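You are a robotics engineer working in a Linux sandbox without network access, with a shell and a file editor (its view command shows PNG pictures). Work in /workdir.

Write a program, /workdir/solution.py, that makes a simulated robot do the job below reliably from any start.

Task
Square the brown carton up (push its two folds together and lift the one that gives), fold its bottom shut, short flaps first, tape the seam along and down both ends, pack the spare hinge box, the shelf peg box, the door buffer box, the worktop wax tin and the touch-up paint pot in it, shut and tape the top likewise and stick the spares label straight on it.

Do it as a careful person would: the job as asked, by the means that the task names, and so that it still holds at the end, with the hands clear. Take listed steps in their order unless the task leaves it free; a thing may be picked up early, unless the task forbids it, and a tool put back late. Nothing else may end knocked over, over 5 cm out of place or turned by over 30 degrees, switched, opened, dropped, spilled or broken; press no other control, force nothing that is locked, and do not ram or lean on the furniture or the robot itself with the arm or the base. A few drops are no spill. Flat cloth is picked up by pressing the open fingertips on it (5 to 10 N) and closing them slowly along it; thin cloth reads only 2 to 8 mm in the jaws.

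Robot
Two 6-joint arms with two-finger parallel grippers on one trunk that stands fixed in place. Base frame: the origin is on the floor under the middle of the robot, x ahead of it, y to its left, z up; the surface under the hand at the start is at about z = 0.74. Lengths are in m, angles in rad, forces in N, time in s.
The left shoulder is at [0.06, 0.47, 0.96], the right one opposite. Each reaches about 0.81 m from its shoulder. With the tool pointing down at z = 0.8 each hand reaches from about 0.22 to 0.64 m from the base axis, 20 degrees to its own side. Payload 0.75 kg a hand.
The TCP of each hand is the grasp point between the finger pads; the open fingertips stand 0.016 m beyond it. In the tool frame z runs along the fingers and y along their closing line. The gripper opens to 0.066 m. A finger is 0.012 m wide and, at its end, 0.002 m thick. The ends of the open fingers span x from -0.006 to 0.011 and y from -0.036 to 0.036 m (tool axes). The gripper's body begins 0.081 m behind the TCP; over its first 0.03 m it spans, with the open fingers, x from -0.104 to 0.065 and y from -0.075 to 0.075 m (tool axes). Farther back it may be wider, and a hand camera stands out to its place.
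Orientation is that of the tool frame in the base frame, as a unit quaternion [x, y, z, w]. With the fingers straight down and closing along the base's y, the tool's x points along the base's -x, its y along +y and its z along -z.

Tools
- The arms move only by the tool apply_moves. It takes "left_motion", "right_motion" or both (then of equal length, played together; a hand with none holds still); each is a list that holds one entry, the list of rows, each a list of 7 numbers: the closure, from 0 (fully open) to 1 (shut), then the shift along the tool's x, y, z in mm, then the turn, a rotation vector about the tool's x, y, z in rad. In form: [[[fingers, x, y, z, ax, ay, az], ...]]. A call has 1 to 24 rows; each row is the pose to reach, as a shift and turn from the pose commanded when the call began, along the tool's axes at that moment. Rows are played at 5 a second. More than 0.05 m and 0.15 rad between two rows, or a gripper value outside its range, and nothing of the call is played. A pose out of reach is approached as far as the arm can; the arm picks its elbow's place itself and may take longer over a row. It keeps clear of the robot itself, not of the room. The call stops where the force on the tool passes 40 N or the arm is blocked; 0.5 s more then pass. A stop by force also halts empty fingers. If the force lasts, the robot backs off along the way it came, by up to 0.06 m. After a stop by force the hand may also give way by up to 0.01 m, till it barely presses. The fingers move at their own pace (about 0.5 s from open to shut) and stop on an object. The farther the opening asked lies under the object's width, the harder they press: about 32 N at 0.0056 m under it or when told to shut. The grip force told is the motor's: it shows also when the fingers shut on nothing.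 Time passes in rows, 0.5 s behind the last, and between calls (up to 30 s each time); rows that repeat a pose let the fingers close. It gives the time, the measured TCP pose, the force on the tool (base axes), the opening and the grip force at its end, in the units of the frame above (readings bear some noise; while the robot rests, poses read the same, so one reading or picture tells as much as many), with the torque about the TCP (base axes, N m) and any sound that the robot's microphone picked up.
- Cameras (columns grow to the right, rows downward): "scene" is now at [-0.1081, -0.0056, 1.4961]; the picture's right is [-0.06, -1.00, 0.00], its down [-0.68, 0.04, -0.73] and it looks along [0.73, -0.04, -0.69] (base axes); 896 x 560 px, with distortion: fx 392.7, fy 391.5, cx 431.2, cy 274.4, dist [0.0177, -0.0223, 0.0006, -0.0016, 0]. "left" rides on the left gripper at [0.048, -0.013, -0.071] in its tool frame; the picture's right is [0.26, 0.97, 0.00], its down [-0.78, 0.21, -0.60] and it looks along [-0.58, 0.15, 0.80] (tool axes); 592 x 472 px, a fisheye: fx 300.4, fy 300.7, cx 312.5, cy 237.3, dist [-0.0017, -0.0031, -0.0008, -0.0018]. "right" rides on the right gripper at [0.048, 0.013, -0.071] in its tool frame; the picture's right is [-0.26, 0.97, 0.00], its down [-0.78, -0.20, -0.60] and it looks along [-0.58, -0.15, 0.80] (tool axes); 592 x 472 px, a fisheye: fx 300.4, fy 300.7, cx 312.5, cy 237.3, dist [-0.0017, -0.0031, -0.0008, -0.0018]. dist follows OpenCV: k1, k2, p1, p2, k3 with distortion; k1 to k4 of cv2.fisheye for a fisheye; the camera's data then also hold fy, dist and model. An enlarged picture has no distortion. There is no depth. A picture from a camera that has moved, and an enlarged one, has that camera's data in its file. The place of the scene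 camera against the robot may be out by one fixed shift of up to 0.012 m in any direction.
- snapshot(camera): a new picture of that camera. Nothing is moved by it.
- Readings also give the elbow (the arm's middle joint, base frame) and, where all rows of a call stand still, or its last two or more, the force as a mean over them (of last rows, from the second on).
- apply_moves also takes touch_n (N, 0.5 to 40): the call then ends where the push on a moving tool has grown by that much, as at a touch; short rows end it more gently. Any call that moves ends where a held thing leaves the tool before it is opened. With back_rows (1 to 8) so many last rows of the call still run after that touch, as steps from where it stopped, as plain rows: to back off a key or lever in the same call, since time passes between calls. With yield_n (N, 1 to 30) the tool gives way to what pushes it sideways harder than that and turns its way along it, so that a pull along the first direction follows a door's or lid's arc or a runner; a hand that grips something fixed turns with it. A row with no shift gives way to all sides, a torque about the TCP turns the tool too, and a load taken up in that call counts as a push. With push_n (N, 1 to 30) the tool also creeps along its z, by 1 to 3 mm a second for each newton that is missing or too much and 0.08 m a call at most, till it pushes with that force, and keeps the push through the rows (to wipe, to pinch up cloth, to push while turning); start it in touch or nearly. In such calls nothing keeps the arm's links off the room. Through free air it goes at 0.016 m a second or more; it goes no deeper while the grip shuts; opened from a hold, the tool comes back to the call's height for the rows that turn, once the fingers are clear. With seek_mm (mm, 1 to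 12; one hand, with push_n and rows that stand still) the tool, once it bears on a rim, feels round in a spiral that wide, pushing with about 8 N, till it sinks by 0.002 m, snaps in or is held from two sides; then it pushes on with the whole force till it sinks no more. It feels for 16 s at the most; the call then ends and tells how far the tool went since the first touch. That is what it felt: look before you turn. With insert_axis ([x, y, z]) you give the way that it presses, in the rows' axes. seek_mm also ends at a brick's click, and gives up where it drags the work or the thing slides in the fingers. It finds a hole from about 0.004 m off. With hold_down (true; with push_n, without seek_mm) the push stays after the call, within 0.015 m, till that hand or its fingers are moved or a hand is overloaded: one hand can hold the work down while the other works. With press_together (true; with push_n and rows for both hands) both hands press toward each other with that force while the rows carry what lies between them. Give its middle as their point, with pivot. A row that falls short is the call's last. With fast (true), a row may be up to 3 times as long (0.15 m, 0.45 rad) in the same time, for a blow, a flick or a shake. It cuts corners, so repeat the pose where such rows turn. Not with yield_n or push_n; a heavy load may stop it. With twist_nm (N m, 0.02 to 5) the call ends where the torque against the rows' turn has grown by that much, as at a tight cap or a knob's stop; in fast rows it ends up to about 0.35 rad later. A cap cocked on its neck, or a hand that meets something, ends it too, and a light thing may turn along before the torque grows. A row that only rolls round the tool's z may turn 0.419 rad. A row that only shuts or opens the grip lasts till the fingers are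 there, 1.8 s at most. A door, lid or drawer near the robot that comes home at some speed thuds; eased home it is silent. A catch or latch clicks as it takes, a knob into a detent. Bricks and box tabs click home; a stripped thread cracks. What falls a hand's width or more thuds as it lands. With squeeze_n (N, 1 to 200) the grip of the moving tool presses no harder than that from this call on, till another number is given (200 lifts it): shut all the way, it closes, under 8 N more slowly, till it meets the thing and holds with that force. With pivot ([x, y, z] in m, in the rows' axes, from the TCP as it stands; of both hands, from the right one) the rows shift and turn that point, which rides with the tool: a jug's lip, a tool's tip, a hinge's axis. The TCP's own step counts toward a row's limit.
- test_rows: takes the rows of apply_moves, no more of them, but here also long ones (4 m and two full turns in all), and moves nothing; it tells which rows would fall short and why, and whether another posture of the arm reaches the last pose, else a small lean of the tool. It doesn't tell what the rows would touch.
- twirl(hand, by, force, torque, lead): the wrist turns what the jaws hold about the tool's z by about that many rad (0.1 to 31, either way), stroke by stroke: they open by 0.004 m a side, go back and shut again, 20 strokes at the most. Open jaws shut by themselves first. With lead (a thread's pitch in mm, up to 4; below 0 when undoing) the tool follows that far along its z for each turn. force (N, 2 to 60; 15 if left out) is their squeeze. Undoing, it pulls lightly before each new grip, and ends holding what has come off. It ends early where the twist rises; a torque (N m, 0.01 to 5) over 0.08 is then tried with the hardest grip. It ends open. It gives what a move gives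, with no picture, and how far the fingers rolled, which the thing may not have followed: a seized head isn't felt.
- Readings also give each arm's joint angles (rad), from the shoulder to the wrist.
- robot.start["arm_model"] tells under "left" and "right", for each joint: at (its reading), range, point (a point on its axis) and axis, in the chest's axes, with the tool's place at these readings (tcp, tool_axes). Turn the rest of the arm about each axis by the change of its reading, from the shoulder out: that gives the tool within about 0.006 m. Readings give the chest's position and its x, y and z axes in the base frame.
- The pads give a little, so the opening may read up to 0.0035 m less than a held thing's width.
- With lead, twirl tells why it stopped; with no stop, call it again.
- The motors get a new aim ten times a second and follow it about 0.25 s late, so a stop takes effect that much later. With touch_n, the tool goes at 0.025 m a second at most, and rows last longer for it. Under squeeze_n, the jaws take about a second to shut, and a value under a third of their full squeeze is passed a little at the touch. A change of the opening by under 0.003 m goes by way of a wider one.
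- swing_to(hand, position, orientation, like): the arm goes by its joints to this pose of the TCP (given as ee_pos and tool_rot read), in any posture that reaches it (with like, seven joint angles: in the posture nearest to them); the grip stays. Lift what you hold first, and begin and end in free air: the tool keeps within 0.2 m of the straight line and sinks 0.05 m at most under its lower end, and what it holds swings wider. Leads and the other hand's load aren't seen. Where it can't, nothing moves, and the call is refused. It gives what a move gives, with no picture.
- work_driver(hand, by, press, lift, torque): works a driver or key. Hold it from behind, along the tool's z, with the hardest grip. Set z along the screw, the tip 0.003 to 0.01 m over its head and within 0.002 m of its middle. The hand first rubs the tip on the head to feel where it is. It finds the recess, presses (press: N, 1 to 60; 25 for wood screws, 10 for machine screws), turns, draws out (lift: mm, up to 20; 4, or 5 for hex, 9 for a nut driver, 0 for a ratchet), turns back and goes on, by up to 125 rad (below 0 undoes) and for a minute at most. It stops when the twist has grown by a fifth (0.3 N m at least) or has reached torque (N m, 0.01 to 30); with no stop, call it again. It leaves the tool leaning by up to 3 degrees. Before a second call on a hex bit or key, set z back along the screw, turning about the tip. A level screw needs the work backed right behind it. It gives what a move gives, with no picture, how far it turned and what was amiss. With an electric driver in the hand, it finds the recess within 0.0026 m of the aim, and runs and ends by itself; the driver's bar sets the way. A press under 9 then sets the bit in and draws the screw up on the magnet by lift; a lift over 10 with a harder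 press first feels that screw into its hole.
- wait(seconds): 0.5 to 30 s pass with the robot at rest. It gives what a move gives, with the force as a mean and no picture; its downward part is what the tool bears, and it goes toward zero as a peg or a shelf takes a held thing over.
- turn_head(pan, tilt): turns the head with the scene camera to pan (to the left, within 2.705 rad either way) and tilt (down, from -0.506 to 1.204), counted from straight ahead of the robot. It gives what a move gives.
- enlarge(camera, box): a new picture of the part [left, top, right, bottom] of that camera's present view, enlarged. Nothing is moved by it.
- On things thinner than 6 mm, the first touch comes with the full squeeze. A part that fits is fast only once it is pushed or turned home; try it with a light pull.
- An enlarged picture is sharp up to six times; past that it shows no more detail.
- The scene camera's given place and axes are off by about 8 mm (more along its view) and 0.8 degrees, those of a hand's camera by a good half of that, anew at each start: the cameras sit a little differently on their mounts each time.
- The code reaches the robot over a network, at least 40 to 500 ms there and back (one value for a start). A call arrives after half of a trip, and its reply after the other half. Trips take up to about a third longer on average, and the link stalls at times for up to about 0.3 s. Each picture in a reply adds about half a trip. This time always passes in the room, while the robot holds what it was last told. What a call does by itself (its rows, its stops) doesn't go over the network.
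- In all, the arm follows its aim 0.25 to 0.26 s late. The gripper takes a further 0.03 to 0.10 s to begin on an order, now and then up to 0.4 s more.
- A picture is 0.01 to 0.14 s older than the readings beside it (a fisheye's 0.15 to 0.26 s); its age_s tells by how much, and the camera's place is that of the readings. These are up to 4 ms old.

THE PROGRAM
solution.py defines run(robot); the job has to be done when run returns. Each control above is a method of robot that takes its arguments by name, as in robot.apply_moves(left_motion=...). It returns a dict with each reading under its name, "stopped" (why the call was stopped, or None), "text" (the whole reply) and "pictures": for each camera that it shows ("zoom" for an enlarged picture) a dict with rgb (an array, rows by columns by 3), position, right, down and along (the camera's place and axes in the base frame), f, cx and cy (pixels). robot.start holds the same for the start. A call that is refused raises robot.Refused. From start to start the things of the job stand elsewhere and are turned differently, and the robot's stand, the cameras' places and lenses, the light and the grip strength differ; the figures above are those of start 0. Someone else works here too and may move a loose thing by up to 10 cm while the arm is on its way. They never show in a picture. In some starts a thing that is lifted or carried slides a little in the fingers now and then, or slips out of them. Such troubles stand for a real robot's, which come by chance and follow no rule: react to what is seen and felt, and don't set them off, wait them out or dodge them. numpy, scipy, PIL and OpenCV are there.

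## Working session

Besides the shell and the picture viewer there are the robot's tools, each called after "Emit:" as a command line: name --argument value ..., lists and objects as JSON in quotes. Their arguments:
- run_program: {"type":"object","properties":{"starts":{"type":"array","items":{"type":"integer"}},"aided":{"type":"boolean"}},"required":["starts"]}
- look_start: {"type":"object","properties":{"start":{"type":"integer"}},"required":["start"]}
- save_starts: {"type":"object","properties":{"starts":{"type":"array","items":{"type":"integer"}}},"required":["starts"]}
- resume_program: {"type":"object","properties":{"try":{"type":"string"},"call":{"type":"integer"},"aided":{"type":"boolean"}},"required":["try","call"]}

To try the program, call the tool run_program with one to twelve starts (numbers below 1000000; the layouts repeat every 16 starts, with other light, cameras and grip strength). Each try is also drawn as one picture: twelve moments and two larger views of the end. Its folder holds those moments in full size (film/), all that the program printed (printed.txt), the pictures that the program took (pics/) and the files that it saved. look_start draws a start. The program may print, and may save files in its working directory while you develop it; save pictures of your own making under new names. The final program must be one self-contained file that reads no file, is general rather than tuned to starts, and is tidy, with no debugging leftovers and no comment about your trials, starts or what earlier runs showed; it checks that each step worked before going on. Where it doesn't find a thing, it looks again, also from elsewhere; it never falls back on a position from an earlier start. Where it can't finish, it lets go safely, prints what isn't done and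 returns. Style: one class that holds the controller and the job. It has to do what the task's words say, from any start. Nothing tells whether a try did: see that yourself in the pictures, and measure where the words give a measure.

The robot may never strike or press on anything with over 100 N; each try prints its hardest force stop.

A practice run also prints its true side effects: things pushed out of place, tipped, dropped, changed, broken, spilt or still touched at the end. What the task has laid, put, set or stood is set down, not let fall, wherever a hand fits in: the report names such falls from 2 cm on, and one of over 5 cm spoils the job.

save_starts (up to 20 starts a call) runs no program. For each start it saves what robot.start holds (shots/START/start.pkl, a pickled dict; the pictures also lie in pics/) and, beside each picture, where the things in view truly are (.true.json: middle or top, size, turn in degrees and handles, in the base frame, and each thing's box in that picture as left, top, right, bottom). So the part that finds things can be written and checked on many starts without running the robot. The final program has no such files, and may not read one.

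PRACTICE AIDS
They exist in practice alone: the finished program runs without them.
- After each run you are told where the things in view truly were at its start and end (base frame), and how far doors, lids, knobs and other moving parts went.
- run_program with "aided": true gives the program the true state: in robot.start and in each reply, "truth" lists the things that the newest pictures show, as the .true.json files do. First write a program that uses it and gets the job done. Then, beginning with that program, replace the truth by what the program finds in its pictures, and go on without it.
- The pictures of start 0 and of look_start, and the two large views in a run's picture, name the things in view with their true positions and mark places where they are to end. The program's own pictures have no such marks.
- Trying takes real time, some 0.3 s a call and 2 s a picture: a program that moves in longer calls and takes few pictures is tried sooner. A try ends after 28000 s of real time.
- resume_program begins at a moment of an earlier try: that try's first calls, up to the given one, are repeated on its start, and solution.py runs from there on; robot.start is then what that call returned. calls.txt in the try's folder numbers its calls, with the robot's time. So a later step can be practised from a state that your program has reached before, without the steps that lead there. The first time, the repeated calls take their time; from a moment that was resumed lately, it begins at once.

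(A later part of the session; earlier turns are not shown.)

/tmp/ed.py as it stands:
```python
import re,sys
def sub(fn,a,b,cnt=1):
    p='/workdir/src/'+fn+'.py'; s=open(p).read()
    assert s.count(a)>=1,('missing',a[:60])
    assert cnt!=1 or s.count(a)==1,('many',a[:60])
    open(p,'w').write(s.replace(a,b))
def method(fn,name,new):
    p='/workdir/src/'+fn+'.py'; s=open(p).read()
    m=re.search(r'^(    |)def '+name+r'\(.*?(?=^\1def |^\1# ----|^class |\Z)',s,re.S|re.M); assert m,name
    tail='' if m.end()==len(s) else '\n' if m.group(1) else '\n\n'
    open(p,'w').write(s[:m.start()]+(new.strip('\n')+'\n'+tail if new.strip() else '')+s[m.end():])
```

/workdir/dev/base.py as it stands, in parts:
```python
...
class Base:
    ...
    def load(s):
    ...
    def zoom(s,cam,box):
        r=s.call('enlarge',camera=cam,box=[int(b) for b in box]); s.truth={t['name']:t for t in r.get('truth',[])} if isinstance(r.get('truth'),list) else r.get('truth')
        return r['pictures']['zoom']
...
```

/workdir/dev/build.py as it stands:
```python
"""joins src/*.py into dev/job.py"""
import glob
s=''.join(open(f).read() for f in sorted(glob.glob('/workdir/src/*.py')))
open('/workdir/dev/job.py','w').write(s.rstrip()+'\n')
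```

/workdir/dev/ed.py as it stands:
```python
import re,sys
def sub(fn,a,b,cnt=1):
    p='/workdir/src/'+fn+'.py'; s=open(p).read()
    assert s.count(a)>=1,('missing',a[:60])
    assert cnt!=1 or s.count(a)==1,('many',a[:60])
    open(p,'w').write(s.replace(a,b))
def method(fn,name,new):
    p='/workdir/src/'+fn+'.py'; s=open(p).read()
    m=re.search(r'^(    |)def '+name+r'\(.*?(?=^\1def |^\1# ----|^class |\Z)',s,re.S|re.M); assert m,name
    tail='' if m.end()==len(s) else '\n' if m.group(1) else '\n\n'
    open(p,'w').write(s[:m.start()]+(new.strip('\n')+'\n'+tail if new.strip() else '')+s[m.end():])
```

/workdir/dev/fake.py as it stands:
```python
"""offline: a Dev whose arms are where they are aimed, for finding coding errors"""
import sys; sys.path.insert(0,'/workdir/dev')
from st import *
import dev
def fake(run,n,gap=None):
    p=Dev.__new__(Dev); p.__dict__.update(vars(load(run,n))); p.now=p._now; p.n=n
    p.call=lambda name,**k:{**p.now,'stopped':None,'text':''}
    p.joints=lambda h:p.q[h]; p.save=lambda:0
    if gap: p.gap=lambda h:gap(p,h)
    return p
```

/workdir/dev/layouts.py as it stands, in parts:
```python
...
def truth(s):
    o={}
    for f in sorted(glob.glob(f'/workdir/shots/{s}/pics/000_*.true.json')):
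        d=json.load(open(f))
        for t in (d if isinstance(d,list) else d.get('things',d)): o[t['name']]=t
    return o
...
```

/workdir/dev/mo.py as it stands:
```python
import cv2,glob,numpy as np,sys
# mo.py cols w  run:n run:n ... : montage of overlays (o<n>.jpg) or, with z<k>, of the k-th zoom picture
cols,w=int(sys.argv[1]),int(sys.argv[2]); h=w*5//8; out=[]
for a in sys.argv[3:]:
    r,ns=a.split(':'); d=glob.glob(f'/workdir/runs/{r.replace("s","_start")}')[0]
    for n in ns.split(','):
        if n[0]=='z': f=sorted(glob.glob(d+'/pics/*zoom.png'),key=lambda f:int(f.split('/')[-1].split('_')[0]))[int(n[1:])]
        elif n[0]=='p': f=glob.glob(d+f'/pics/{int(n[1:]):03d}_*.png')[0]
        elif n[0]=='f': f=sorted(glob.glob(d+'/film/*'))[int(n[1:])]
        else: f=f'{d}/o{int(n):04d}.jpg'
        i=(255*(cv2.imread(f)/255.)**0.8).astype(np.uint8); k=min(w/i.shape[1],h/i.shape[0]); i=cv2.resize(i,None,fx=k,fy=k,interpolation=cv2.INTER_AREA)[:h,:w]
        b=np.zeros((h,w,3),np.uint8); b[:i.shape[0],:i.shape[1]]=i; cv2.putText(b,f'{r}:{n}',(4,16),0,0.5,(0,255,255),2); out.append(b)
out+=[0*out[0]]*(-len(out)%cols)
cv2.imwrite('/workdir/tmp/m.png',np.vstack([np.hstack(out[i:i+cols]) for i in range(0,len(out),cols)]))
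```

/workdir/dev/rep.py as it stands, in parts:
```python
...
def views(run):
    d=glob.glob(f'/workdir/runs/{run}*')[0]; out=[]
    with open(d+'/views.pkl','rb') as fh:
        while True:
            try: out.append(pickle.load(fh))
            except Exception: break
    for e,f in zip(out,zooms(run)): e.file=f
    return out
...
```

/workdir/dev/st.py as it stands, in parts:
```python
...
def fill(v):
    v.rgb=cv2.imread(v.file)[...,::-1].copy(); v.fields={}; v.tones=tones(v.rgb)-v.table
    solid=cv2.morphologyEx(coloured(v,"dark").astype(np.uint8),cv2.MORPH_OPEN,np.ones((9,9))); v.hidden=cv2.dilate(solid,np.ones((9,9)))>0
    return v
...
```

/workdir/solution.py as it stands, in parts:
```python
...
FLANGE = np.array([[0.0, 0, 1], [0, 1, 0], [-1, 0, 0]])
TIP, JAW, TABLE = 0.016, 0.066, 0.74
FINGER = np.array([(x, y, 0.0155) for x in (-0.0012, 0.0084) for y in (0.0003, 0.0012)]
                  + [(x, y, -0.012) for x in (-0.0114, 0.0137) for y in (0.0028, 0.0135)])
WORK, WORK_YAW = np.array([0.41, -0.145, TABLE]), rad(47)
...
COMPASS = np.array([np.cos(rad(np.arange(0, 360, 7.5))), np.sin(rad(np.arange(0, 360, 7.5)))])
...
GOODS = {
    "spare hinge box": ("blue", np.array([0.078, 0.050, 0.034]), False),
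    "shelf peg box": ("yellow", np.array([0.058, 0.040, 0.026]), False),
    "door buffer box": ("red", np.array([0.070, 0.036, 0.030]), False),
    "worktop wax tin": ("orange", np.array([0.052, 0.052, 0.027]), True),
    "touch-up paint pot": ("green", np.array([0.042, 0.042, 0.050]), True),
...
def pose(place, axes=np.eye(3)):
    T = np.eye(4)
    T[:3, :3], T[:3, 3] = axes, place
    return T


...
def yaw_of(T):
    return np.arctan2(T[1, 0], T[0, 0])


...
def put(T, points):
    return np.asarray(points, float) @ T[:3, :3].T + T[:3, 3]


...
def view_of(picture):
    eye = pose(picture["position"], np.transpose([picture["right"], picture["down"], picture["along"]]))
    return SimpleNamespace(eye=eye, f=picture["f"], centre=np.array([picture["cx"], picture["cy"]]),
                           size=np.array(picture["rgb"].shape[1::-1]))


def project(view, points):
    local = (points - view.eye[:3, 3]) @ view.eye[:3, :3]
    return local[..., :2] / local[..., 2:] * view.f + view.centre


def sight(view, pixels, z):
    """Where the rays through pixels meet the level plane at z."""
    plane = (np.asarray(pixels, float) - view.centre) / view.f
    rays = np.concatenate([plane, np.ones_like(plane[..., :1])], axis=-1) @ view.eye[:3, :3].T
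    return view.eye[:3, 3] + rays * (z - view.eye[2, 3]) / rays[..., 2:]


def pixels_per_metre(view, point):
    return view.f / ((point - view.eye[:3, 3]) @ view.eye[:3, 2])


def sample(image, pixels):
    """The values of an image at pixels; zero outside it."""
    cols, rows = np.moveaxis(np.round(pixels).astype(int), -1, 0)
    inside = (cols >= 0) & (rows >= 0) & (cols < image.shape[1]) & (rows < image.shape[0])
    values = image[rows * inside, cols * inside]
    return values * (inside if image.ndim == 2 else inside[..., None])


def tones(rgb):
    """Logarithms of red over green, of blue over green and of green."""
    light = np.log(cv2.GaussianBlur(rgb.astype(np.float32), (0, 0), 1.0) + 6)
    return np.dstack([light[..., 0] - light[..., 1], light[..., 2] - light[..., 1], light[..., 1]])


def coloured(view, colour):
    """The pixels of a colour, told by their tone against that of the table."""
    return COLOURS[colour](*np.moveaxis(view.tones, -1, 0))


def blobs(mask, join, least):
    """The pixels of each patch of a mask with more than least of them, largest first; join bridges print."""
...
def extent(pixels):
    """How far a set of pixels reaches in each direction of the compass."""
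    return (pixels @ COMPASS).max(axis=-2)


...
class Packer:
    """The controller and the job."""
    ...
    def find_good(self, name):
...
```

View /workdir/tmp/ends.png

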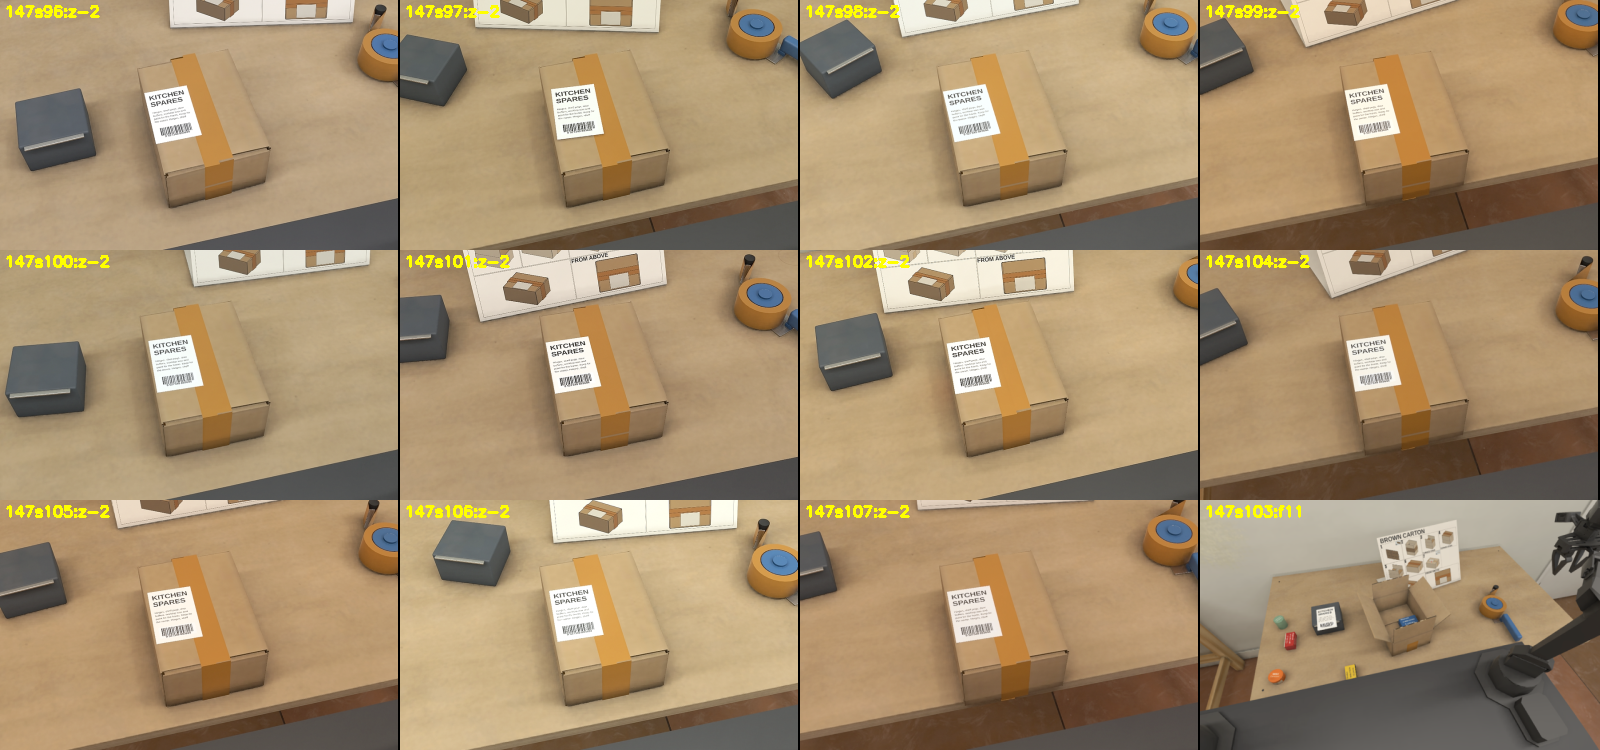

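View /workdir/tmp/ends2.png

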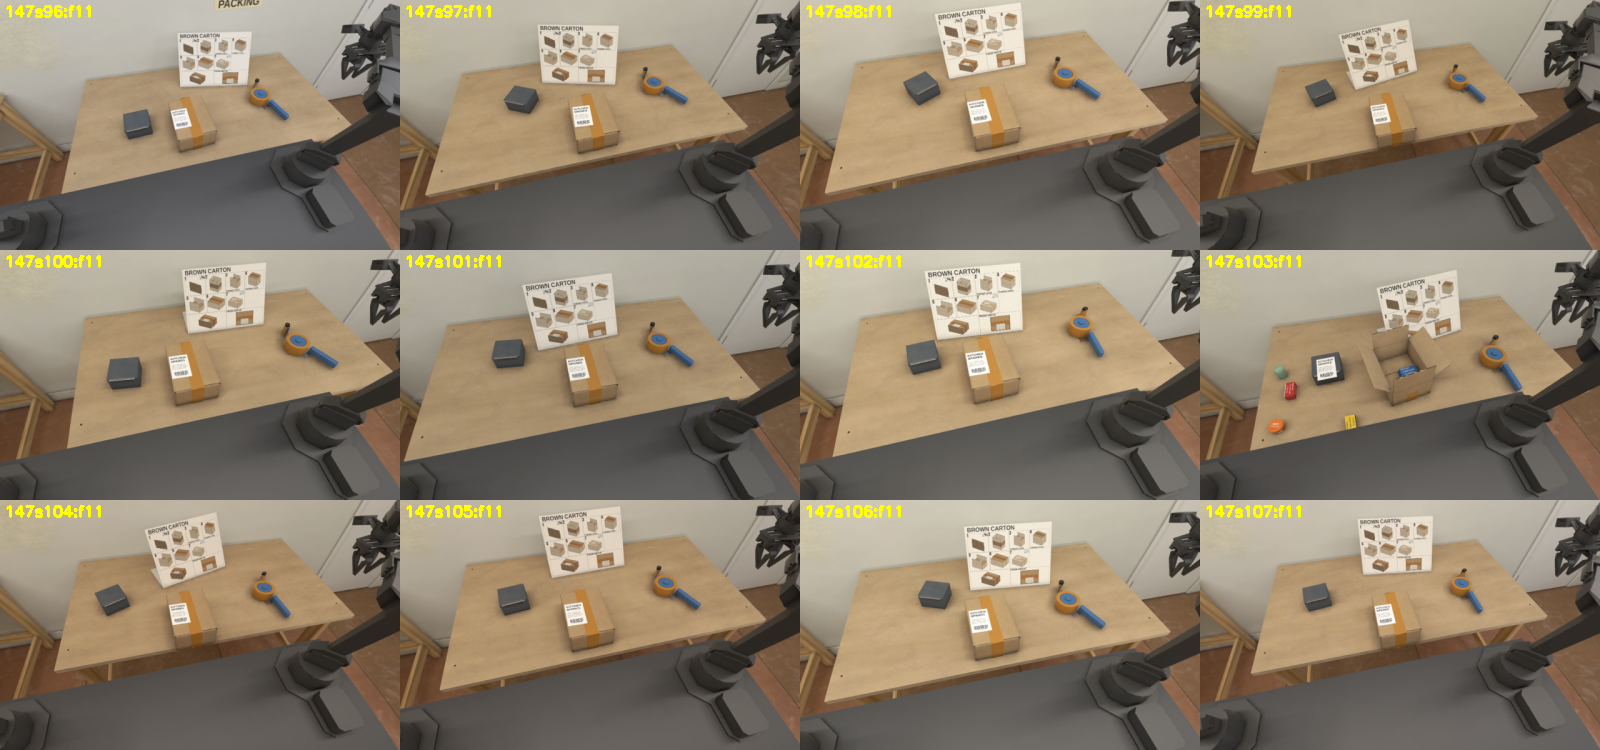

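```bash
cd /workdir; cmp solution.py runs/147_start96/solution.py && echo "solution.py is the tested file"; python3 dev/mo.py 3 520 147s103:p635,p639,p645,p653,p655,p694; python3 - <<'E'
import cv2,glob,numpy as np
out=[]
for s in (97,102,99):
    f=sorted(glob.glob(f'/workdir/runs/147_start{s}/pics/*zoom.png'),key=lambda f:int(f.split('/')[-1].split('_')[0]))[-2]
    i=cv2.imread(f); out.append(cv2.resize(i[100:480,270:650],(520,520),interpolation=cv2.INTER_CUBIC))
cv2.imwrite('/workdir/tmp/m.png',np.vstack([cv2.imread('/workdir/tmp/m.png'),np.hstack(out)]))
E
```

```text
solution.py is the tested file
```

View /workdir/tmp/m.png

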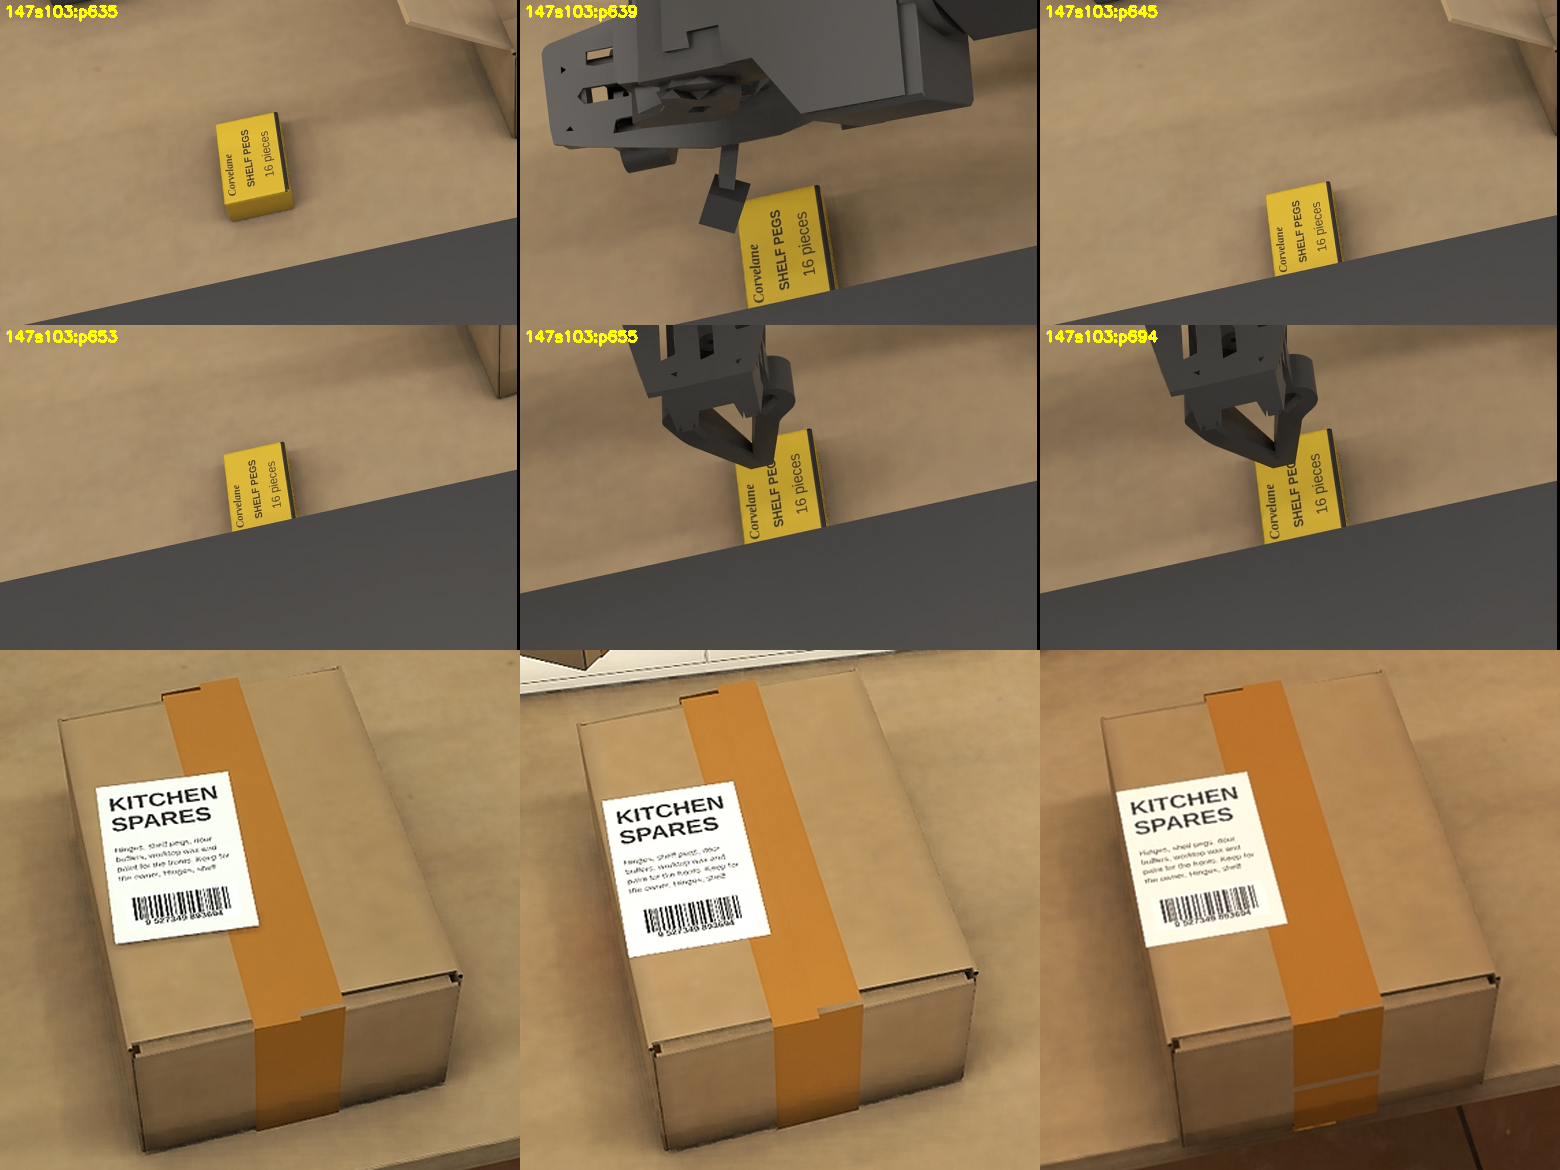

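```bash
cd /workdir; sed -n '/^def with_print/,/^def fit_lying_gun/p' src/20_vision.py
```

```text
def with_print(view, pixels, scale):
    """The pixels of a coloured thing with its white stripes and its shaded rim."""
    apart = np.ones(view.size[::-1], np.uint8)
    apart[tuple(pixels.astype(int).T[::-1])] = 0
    apart = cv2.distanceTransform(apart, cv2.DIST_L2, 3) / scale
    rim = (apart < 0.001) & (np.hypot(view.tones[..., 0], view.tones[..., 1]) > 0.25)
    return np.argwhere(rim | (apart < 0.005) & coloured(view, "white"))[:, ::-1]


def with_band(view, pixels, middle):
    """The pixels of a coloured lid with the dark print on the paper band under it."""
    down = np.diff(project(view, np.array([middle, middle - 0.045 * Z])), axis=0)
    hull = cv2.convexHull(np.vstack([pixels, pixels + down]).astype(np.int32))
    under = cv2.fillConvexPoly(np.zeros(view.size[::-1], np.uint8), hull, 1) > 0
    stroke = np.ones((int(0.004 * pixels_per_metre(view, middle)) | 1,) * 2)
    ink = cv2.morphologyEx(view.tones[..., 2], cv2.MORPH_BLACKHAT, stroke) > 0.2
    return np.vstack([pixels, np.argwhere(ink & under)[:, ::-1]])


def extent(pixels):
    """How far a set of pixels reaches in each direction of the compass."""
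    return (pixels @ COMPASS).max(axis=-2)


def block(size):
    return np.array(list(product((-0.5, 0.5), repeat=3))) * size


def drum(diameter, height, count=36):
    rim = np.array([heading(a) for a in np.linspace(0, 2 * np.pi, count, endpoint=False)]) * diameter / 2
    return np.vstack([rim - height / 2 * Z, rim + height / 2 * Z])


def fit_outline(sights, starts, doubt):
    """The pose, within doubt of one of the starts, at which convex parts have the outlines seen, and the misfit.

    A sight is a view, the pose of whatever carries the thing, and the pixels and the corners of one part.
    """
    sights = [(view, T, extent(pixels) + 0.5, corners) for view, T, pixels, corners in sights]

    def misses(x, start):
        S = start @ nudge(x * doubt)
        return np.concatenate([(extent(project(view, put(T @ S, corners))) - wanted) * 1000
                               / pixels_per_metre(view, (T @ S)[:3, 3]) for view, T, wanted, corners in sights] + [x])

    fits = [(least_squares(misses, np.zeros(6), loss="cauchy", args=(start,), max_nfev=40), start) for start in starts]
    best, start = min(fits, key=lambda pair: pair[0].cost)
    return start @ nudge(best.x * doubt), np.percentile(np.abs(best.fun[:-6]), 70) / 1000


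def outline(view, points, margin=0.0):
    """The mask of a convex solid, grown by a margin in metres."""
    hull = cv2.convexHull(project(view, points).astype(np.int32))
    mask = cv2.fillConvexPoly(np.zeros(view.size[::-1], np.uint8), hull, 1)
    return cv2.polylines(mask, [hull], True, 1, int(2 * margin * pixels_per_metre(view, points[0])) + 1) > 0


def still_there(view, colour, points):
    """Whether a colour fills what shows of the outline of a solid, and keeps within it."""
    mask = cv2.morphologyEx(coloured(view, colour).astype(np.uint8), cv2.MORPH_OPEN, np.ones((3, 3))) > 0
    inside, around = outline(view, points), outline(view, points, 0.02) & ~outline(view, points, 0.004)
    missing = 0.4 * (inside & ~view.hidden).sum() - (inside & mask).sum()
    return max(missing, (around & mask).sum()) < 0.04 * inside.sum()


def fit_lying_gun(view, middle, yaw, side):
```

```bash
cd /workdir; cp -r src src_147; cp solution.py /tmp/old147.py; cat > /tmp/e7.py <<'E'
import sys; sys.path.insert(0,'/workdir/dev')
from ed import *
sub('20_vision','''def block(size):''','''def cut_off(view, pixels):
    """For each direction of the compass, whether a set of pixels ends at the trunk's front edge, which may hide more."""
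    return sight(view, pixels[(pixels @ COMPASS).argmax(axis=0)], TRUNK_TOP)[:, 0] < TRUNK_FRONT + 0.005


def block(size):''')
sub('20_vision','''    sights = [(view, T, extent(pixels) + 0.5, corners) for view, T, pixels, corners in sights]
''','''    sights = [(view, T, extent(pixels) + 0.5, np.where(cut_off(view, pixels), 0, np.inf), corners)
              for view, T, pixels, corners in sights]
''')
sub('20_vision','''[(extent(project(view, put(T @ S, corners))) - wanted) * 1000
                               / pixels_per_metre(view, (T @ S)[:3, 3]) for view, T, wanted, corners in sights]''',
'''[np.minimum(extent(project(view, put(T @ S, corners))) - wanted, most) * 1000
                               / pixels_per_metre(view, (T @ S)[:3, 3]) for view, T, wanted, most, corners in sights]''')
sub('00_head','''TIP, JAW, TABLE = 0.016, 0.066, 0.74
''','''TIP, JAW, TABLE = 0.016, 0.066, 0.74
TRUNK_FRONT, TRUNK_TOP = 0.187, 0.835
''')
E
python3 /tmp/e7.py; export OMP_NUM_THREADS=1; python3 dev/build.py; cat > /tmp/h1.py <<'E'
import sys; sys.path.insert(0,'/workdir/dev'); sys.path.insert(0,'/tmp')
from fake import *
import old147,re,time
def fit_with(mod,v,name):
    p=mod.Packer.__new__(mod.Packer); p.goods={}; p.things={name:(pose(v.middle),0)}; p.scene=None; p.look=lambda *a:v; p.patches=lambda *a:[]; p.park=p.face=lambda *a:0
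    try: return p.find_good(name)
    except mod.Trouble: return None
# where the platform's edge shows in calibrated views
for run in ('144_start71','144_start68','144_start76','142_start48','142_start54','144_start65'):
    v=fill([v for v in views(run).values() if abs(v.half-0.7)<1e-6][-1]); xs=np.arange(0.16,0.22,0.0005)
    print(run,[round(float(xs[np.argmin(sample(coloured(v,'dark'),project(v,np.c_[xs,0*xs+y,0*xs+0.835])))]),4) for y in (0.2,0.05,-0.1,-0.25)])
for n in (635,645,653,692):
    d=f'/workdir/runs/147_start103/pics/{n:03d}_zoom'; j=json.load(open(d+'.json')); j['rgb']=cv2.imread(d+'.png')[...,::-1].copy()
    v=view_of(j); v.rgb=j['rgb']; t=tones(v.rgb); v.tones=t-np.median(t[:200].reshape(-1,3),axis=0); v.middle=np.array([0.25,0.04,0.753])
    print(n,[g and (g.T[:2,3].round(3).tolist(),round(np.degrees(yaw_of(g.T))),g.size.tolist()) for g in (fit_with(m,v,'shelf peg box') for m in (old147,job))],'edge',sight(v,blobs(coloured(v,'yellow'),5,300)[0],0.835)[:,0].min().round(4))
N=diff=0; t0=time.time()
for run in ('144_start71','144_start68','142_start48','142_start54'):
    for v in [v for v in views(run).values() if abs(v.half-0.13)<1e-6][::2]:
        name=min((n for n in GOODS if n in v.truth),key=lambda n:np.linalg.norm(v.middle-v.truth[n]['centre']),default=None)
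        if name is None or time.time()-t0>60: continue
        fill(v); a,b=(fit_with(m,v,name) for m in (old147,job)); N+=1; diff+=(a is None)!=(b is None) or (a is not None and np.abs(a.T-b.T).max()>1e-9)
print(N,'views,',diff,'differ')
E
python3 /tmp/h1.py
```

```text
144_start71 [0.1775, 0.177, 0.178, 0.178]
144_start68 [0.1725, 0.1755, 0.178, 0.1805]
144_start76 [0.1795, 0.177, 0.175, 0.173]
142_start48 [0.1775, 0.1775, 0.1765, 0.1775]
142_start54 [0.1735, 0.1735, 0.174, 0.173]
144_start65 [0.1805, 0.179, 0.1795, 0.1785]
635 [([0.292, 0.061], 1, [0.058, 0.04, 0.026]), ([0.292, 0.061], 1, [0.058, 0.04, 0.026])] edge 0.2139
645 [([0.237, 0.06], 93, [0.04, 0.026, 0.058]), ([0.238, 0.061], 1, [0.058, 0.04, 0.026])] edge 0.1804
653 [([0.237, 0.06], 93, [0.04, 0.026, 0.058]), ([0.238, 0.061], 1, [0.058, 0.04, 0.026])] edge 0.1804
692 [([0.237, 0.06], 93, [0.04, 0.026, 0.058]), ([0.238, 0.061], 1, [0.058, 0.04, 0.026])] edge 0.1804
66 views, 0 differ
```

```bash
cd /workdir; cmp solution.py /tmp/old147.py && echo same; wc -l solution.py dev/job.py; diff solution.py dev/job.py
```

```text
same
  2276 solution.py
  2283 dev/job.py
  4559 total
28a29
> TRUNK_FRONT, TRUNK_TOP = 0.187, 0.835
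380a382,386
> def cut_off(view, pixels):
>     """For each direction of the compass, whether a set of pixels ends at the trunk's front edge, which may hide more."""
>     return sight(view, pixels[(pixels @ COMPASS).argmax(axis=0)], TRUNK_TOP)[:, 0] < TRUNK_FRONT + 0.005
> 
> 
395c401,402
<     sights = [(view, T, extent(pixels) + 0.5, corners) for view, T, pixels, corners in sights]
---
>     sights = [(view, T, extent(pixels) + 0.5, np.where(cut_off(view, pixels), 0, np.inf), corners)
>               for view, T, pixels, corners in sights]
399,400c406,407
<         return np.concatenate([(extent(project(view, put(T @ S, corners))) - wanted) * 1000
<                                / pixels_per_metre(view, (T @ S)[:3, 3]) for view, T, wanted, corners in sights] + [x])
---
>         return np.concatenate([np.minimum(extent(project(view, put(T @ S, corners))) - wanted, most) * 1000
>                                / pixels_per_metre(view, (T @ S)[:3, 3]) for view, T, wanted, most, corners in sights] + [x])
```

```bash
cd /workdir; sed -n 365,425p dev/job.py; grep -n "fit_outline" dev/job.py; echo; sed -n 1,140p dev/dev.py
```

```text
def with_band(view, pixels, middle):
    """The pixels of a coloured lid with the dark print on the paper band under it."""
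    down = np.diff(project(view, np.array([middle, middle - 0.045 * Z])), axis=0)
    hull = cv2.convexHull(np.vstack([pixels, pixels + down]).astype(np.int32))
    under = cv2.fillConvexPoly(np.zeros(view.size[::-1], np.uint8), hull, 1) > 0
    stroke = np.ones((int(0.004 * pixels_per_metre(view, middle)) | 1,) * 2)
    ink = cv2.morphologyEx(view.tones[..., 2], cv2.MORPH_BLACKHAT, stroke) > 0.2
    return np.vstack([pixels, np.argwhere(ink & under)[:, ::-1]])


def extent(pixels):
    """How far a set of pixels reaches in each direction of the compass."""
    return (pixels @ COMPASS).max(axis=-2)


def cut_off(view, pixels):
    """For each direction of the compass, whether a set of pixels ends at the trunk's front edge, which may hide more."""
    return sight(view, pixels[(pixels @ COMPASS).argmax(axis=0)], TRUNK_TOP)[:, 0] < TRUNK_FRONT + 0.005


def block(size):
    return np.array(list(product((-0.5, 0.5), repeat=3))) * size


def drum(diameter, height, count=36):
    rim = np.array([heading(a) for a in np.linspace(0, 2 * np.pi, count, endpoint=False)]) * diameter / 2
    return np.vstack([rim - height / 2 * Z, rim + height / 2 * Z])


def fit_outline(sights, starts, doubt):
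    """The pose, within doubt of one of the starts, at which convex parts have the outlines seen, and the misfit.

    A sight is a view, the pose of whatever carries the thing, and the pixels and the corners of one part.
    """
    sights = [(view, T, extent(pixels) + 0.5, np.where(cut_off(view, pixels), 0, np.inf), corners)
              for view, T, pixels, corners in sights]

    def misses(x, start):
        S = start @ nudge(x * doubt)
        return np.concatenate([np.minimum(extent(project(view, put(T @ S, corners))) - wanted, most) * 1000
                               / pixels_per_metre(view, (T @ S)[:3, 3]) for view, T, wanted, most, corners in sights] + [x])

    fits = [(least_squares(misses, np.zeros(6), loss="cauchy", args=(start,), max_nfev=40), start) for start in starts]
    best, start = min(fits, key=lambda pair: pair[0].cost)
    return start @ nudge(best.x * doubt), np.percentile(np.abs(best.fun[:-6]), 70) / 1000


def outline(view, points, margin=0.0):
    """The mask of a convex solid, grown by a margin in metres."""
    hull = cv2.convexHull(project(view, points).astype(np.int32))
    mask = cv2.fillConvexPoly(np.zeros(view.size[::-1], np.uint8), hull, 1)
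    return cv2.polylines(mask, [hull], True, 1, int(2 * margin * pixels_per_metre(view, points[0])) + 1) > 0


def still_there(view, colour, points):
    """Whether a colour fills what shows of the outline of a solid, and keeps within it."""
    mask = cv2.morphologyEx(coloured(view, colour).astype(np.uint8), cv2.MORPH_OPEN, np.ones((3, 3))) > 0
    inside, around = outline(view, points), outline(view, points, 0.02) & ~outline(view, points, 0.004)
    missing = 0.4 * (inside & ~view.hidden).sum() - (inside & mask).sum()
396:def fit_outline(sights, starts, doubt):
1124:                T, misfit = fit_outline([(view, np.eye(4), seen, corners)], starts, LEVEL_DOUBT)
1140:            T, misfit = fit_outline([(view, np.eye(4), pixels, block(LABEL))], starts, LEVEL_DOUBT)
1937:                S, misfit = fit_outline(sights, [seat], np.array([0.003, 0.001, 0.003, 0.02, 0.08, 0.02]))
2159:            T, _ = fit_outline([(view, np.eye(4), pixels, block(LABEL))], [start], LEVEL_DOUBT)

"""development wrapper round job.Packer: state per call, truth, debug pictures"""
import sys,os,glob,pickle,json,time; sys.path.insert(0,'/workdir/dev')
import build
from job import *
import job
np.set_printoptions(precision=4,suppress=True,linewidth=170)
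from base import project as proj0
D=np.radians
class Dev(Packer):
    verbose=False
    SKIP=('robot','now','n','_v')
    def __init__(s,robot,resume=None):
        s.n=0; s.truth={}; s.st={}
        Packer.__init__(s,robot); s.settruth(robot.start)
        if resume and robot.start['clock']>0:
            s.n=resume[1]; st={}
            with open(glob.glob(f'/workdir/runs/{resume[0]}*/state.pkl')[0],'rb') as fh:
                while True:
                    try: k,v=pickle.load(fh); st[k]=v
                    except Exception: break
            for k in sorted(st):
                if k<s.n:
                    with open('state.pkl','ab') as g: pickle.dump((k,st[k]),g)
            s.__dict__.update(pickle.loads(st[s.n]))
    def settruth(s,r):
        if isinstance(r.get('truth'),list):
            s.truth={t['name']:t for t in r['truth']}; s.st.setdefault('seen',{}).update(s.truth)
    def save(s):
        with open('state.pkl','ab') as f: pickle.dump((s.n,pickle.dumps({'_now':{k:v for k,v in s.now.items() if k not in('pictures','truth')},**{k:v for k,v in s.__dict__.items() if k not in s.SKIP and k!='_now'}})),f)
    def call(s,name,**kw):
        s.n+=1
        try: r=Packer.call(s,name,**kw)
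        except NoRoom: s.n-=1; raise
        if name in('snapshot','enlarge'): s.settruth(r)
        s.save()
        if s.__class__.watch and name in('apply_moves','wait') and 'travel' not in [f.function for f in __import__('inspect').stack(0)]:
            now=s.now; s.view(s.__class__.watch[0],s.__class__.watch[1],True); s.now=now; fr=[sys._getframe(k) for k in range(1,8) if len(__import__('inspect').stack(0))>k]
            fr=next((f for f in fr if f.f_code.co_name not in('play','move','go','by','grip','call','wrapped')),fr[-1]); s.brief(f'{fr.f_code.co_name[:6]}:{fr.f_lineno}')
        return r
    watch=None; split=False
    def gun_truth(s):
        t=s.truth.get('blue tape gun'); G0=s.at('right')@inverse(s.held['right'].grip)
        if not t or 'handles' not in t: return None
        c=np.array(t['centre']); h=np.array(t['handles'][0])
        def res(x):
            R=Rotation.from_rotvec(x).as_matrix()@G0[:3,:3]
            return np.r_[(R@[-0.0943,-0.0168,-0.004]-(h-c))/0.0005,wrap(np.arctan2(R[1,0],R[0,0])-D(t['yaw']))/0.008*np.hypot(R[0,0],R[1,0]),(np.arccos(np.clip(R[2,2],-1,1))-D(t['tilt']))/0.008]
        return pose(c,Rotation.from_rotvec(least_squares(res,np.zeros(3)).x).as_matrix()@G0[:3,:3])
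    def rollers(s):
        _,f,n=s.frame(); A=np.array([f,n,Z]); o=''; O=s.top(); t=s.truth.get('brown carton')
        for tag,G in (('est',s.at('right')@inverse(s.held['right'].grip)),('true',s.gun_truth())):
            if G is None: continue
            if tag=='true' and t:
                f=min((k*heading(D(t['yaw'])) for k in (1,-1)),key=lambda v:-v@f); n=np.cross(Z,f); A=np.array([f,n,Z]); c=np.array(t['centre'])
                O=min((c+k*(WIDTH+BOARD/2)*n for k in (1,-1)),key=lambda v:np.linalg.norm(v-O)); O[2]=s.top()[2]
            o+=f"{tag}{(A@(put(G,ROLLER)-O)*1000).round().astype(int).tolist()}p{np.degrees(np.arctan2(-G[2,0],G[:3,0]@f)):.0f}w{np.degrees(G[:3,2]@f):.0f},{np.degrees(G[2,2]):.0f} ".replace(', ',',')
        return o+f"g{s.gap('right')*1000:.1f}"
    def move(s,paths,push=None,**kw):
        if not s.split or any(isinstance(p,np.ndarray) for p in paths.values()): return Packer.move(s,paths,push=push,**kw)
        n=min(len(p) for p in paths.values()); F={h:np.broadcast_to((push or {}).get(h,0.0),(len(p),3)) for h,p in paths.items()}
        for k in range(0,n,s.split): Packer.move(s,{h:p[k:min(k+s.split,n)] for h,p in paths.items()},push={h:F[h][k:min(k+s.split,n)] for h in paths},**kw)
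    def peek(s,P,way,hands=HANDS):
        """hand camera picture of a point from the side that way points to"""
        for h in hands:
            cam=np.array([0.048,-0.013 if h=='left' else 0.013,-0.071]); out=[]
            for d,az,el,dip,tw,roll in product((0.2,0.26),(0,30,-30,50,-50),(35,50),(80,60,40),(0,50,-50,100,-100),(1,-1)):
                w=heading(np.arctan2(way[1],way[0])+rad(az)); eye=P+d*dipped(w,-el); g=heading(np.arctan2(-w[1],-w[0])+rad(tw))
                T=along(tool(eye,dipped(g,dip),roll*np.cross(Z,g)),-cam)
                if (T[:3,:3]@[-0.58,0,0.8])@unit(P-eye)>0.85: out.append([T])
            try: T=s.choose(h,out,0,near=0.03)
            except NoRoom: continue
            s.closure[h]=0.0; w=Dev.watch; Dev.watch=None; s.travel(h,T); pic=s.call('snapshot',camera=h)['pictures'][h]; d=P-pic['position']
            v=np.array([d@pic['right'],d@pic['down'],d@pic['along']]); r=np.hypot(*v[:2]); uv=v[:2]/r*np.arctan2(r,v[2])*pic['f']+[pic['cx'],pic['cy']]
            s.call('enlarge',camera=h,box=[int(x) for x in (max(uv[0]-130,0),max(uv[1]-100,0),min(uv[0]+130,592),min(uv[1]+100,472))]); s.park(h); Dev.watch=w; return
        print('no peek')
    def ends(s):
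        _,f,n=s.frame()
        for k in (1,-1): s.peek(s.top()+k*0.124*f-0.03*Z,k*f,HANDS[::k])
    def brief(s,tag):
        T=s.truth; c=T.get('brown carton'); inv=s.carton.height!=UPRIGHT; names=('left','front','right','back') if inv else ('right','front','left','back')
        fl=' '.join('-' if v is None else f'{v:.0f}' for v in [T.get(f'brown carton {n} {"bottom" if inv else "top"} flap',{}).get('now') for n in names])
        h=' '.join(f"{h[0]}{(s.lag(h)*1000).round().astype(int).tolist()}F{np.round(s.now[h+'_ft_force']).astype(int).tolist()}".replace(' ','') for h in HANDS if np.linalg.norm(s.aim[h][:3,3]-PARKS[h])>0.02)
        g=T.get('blue tape gun')
        if g and getattr(s.held.get('right'),'name','')=='tape gun' and 'grip' in vars(s.held['right']):
            h=h[h.index('r['):]+' '+s.rollers()
        print(f"{s.n} {tag} {s.carterr()} [{fl}] {h}",*re.findall(r"heard:.*",s.now['text']))
    def look(s,middle,half):
        v=Packer.look(s,middle,half)
        with open('views.pkl','ab') as f: pickle.dump(SimpleNamespace(eye=v.eye,f=v.f,centre=v.centre,size=v.size,table=s.table_tones,n=s.n,truth=s.truth,q={h:s.joints(h) for h in HANDS},gap={h:s.gap(h) for h in HANDS},middle=middle,half=half),f)
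        s._v=v; return v
    def do(s,f,*a):
        try: f(*a); s.mark(f.__name__)
        except Trouble as e:
            import traceback; print('TROUBLE',f.__name__,e,[(t.name,t.lineno) for t in traceback.extract_tb(e.__traceback__)][1:4]); s.show(); s.look(WORK+0.1*Z,0.3); raise SystemExit
    def mark(s,tag): s.save(); print(f'== {tag} [{s.n}]')
    def show(s,tag='',hands=HANDS):
        o=f'[{s.n}] {tag}'
        for h in ([hands] if isinstance(hands,str) else hands):
            o+=f' | {h[0]} {s.at(h)[:3,3].round(3)} e{(s.lag(h)*1000).round(1)} {np.degrees(np.linalg.norm(turn_between(s.at(h),s.aim[h]))):.1f}d F{np.round(s.now[h+"_ft_force"])} g{s.gap(h)*1000:.1f}'
        for l in s.now['text'].split('\n'):
            if not l.startswith(('clock','left_','right_','chest','head pan','left joints','right joints','stops so')) and 'f, cx and cy' not in l: o+=' // '+l
        print(o)
    def view(s,P,half=0.3,quiet=False):
        pic=s.st.get('scenepic')
        if pic is None: pic=s.st['scenepic']={k:v for k,v in s.call('snapshot',camera='scene')['pictures']['scene'].items() if k!='rgb'}
        uv=proj0(pic,P)[0]; w=half*pic['f']/np.linalg.norm(np.array(P)-pic['position']); h=w*0.75
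        z=s.call('enlarge',camera='scene',box=[int(v) for v in (max(uv[0]-w,0),max(uv[1]-h,0),min(uv[0]+w,896),min(uv[1]+h,560))])
        if not quiet: s.tsum()
        return z['pictures']['zoom']
    def tsum(s):
        T=s.truth; g=lambda n:T.get("brown carton "+n,{}).get("now"); c=T.get("brown carton")
        f=lambda e:" ".join(k[0].upper()+str(g(k+" "+e+" flap")) for k in ("left","right","front","back") if g(k+" "+e+" flap") is not None)
        print(f"   T[{s.n}] wall",s.wall(),"| bot",f("bottom"),"| top",f("top"),"|","" if not c else (c["centre"],c["yaw"],c["tilt"]))
    def wall(s):
        g=lambda n:s.truth.get("brown carton "+n,{}).get("now")
        return g("left wall") or g("right wall") or (g("back wall") and round(180-g("back wall"),1))
    def true_things(s):
        for n,t in s.st['seen'].items():
            if 'size' in t and 'centre' in t and not n.startswith('brown') and n!='spares label':
                s.things[n]=(flat(t['centre'],D(t['yaw'])),np.array(t['size'])/2)
    def lying(s):
        t=s.truth['brown carton']; a=heading(D(t['yaw'])); return np.array([*t['centre'][:2],0.74]),a,np.cross(Z,a)
    def choose(s,hand,paths,closure=None,without=(),**kw):
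        try: return Packer.choose(s,hand,paths,closure,without,**kw)
        except Trouble:
            names=['table']+[n for n in s.things if n not in without]+['other']
            for p in paths[:4*s.verbose]:
                room,tr=best_track(hand,p)
                c=None if tr is None else s.clearances(hand,tr,closure,('table',*without)).min(axis=0)
                print('# room',round(room,2),None if tr is None else (len(tr),{n:round(float(v),3) for n,v in zip(names,c) if v<0.01}))
            raise
    def see_carton(s,*a,**k):
        k0=k.get('least',0.2); t0=time.time()
        try: v=Packer.see_carton(s,*a,**k)
        finally:
            v=s.__dict__.pop('_v'); 
            lines=carton_points(carton_lines(v,s.faces(),s.carton.row,s.carton.height),[s.carton.row],s.carton.height)[0]
            s.overlay(v,lines); r=s.carton.row
            print(f'[{s.n}] C {r[0]:.3f} {r[1]:.3f} {np.degrees(r[2]):.0f} {np.degrees(r[3]):.0f} f{edge_fit(v,lines):.2f} {s.carterr()}{s.flaperr()}')
        return v
```

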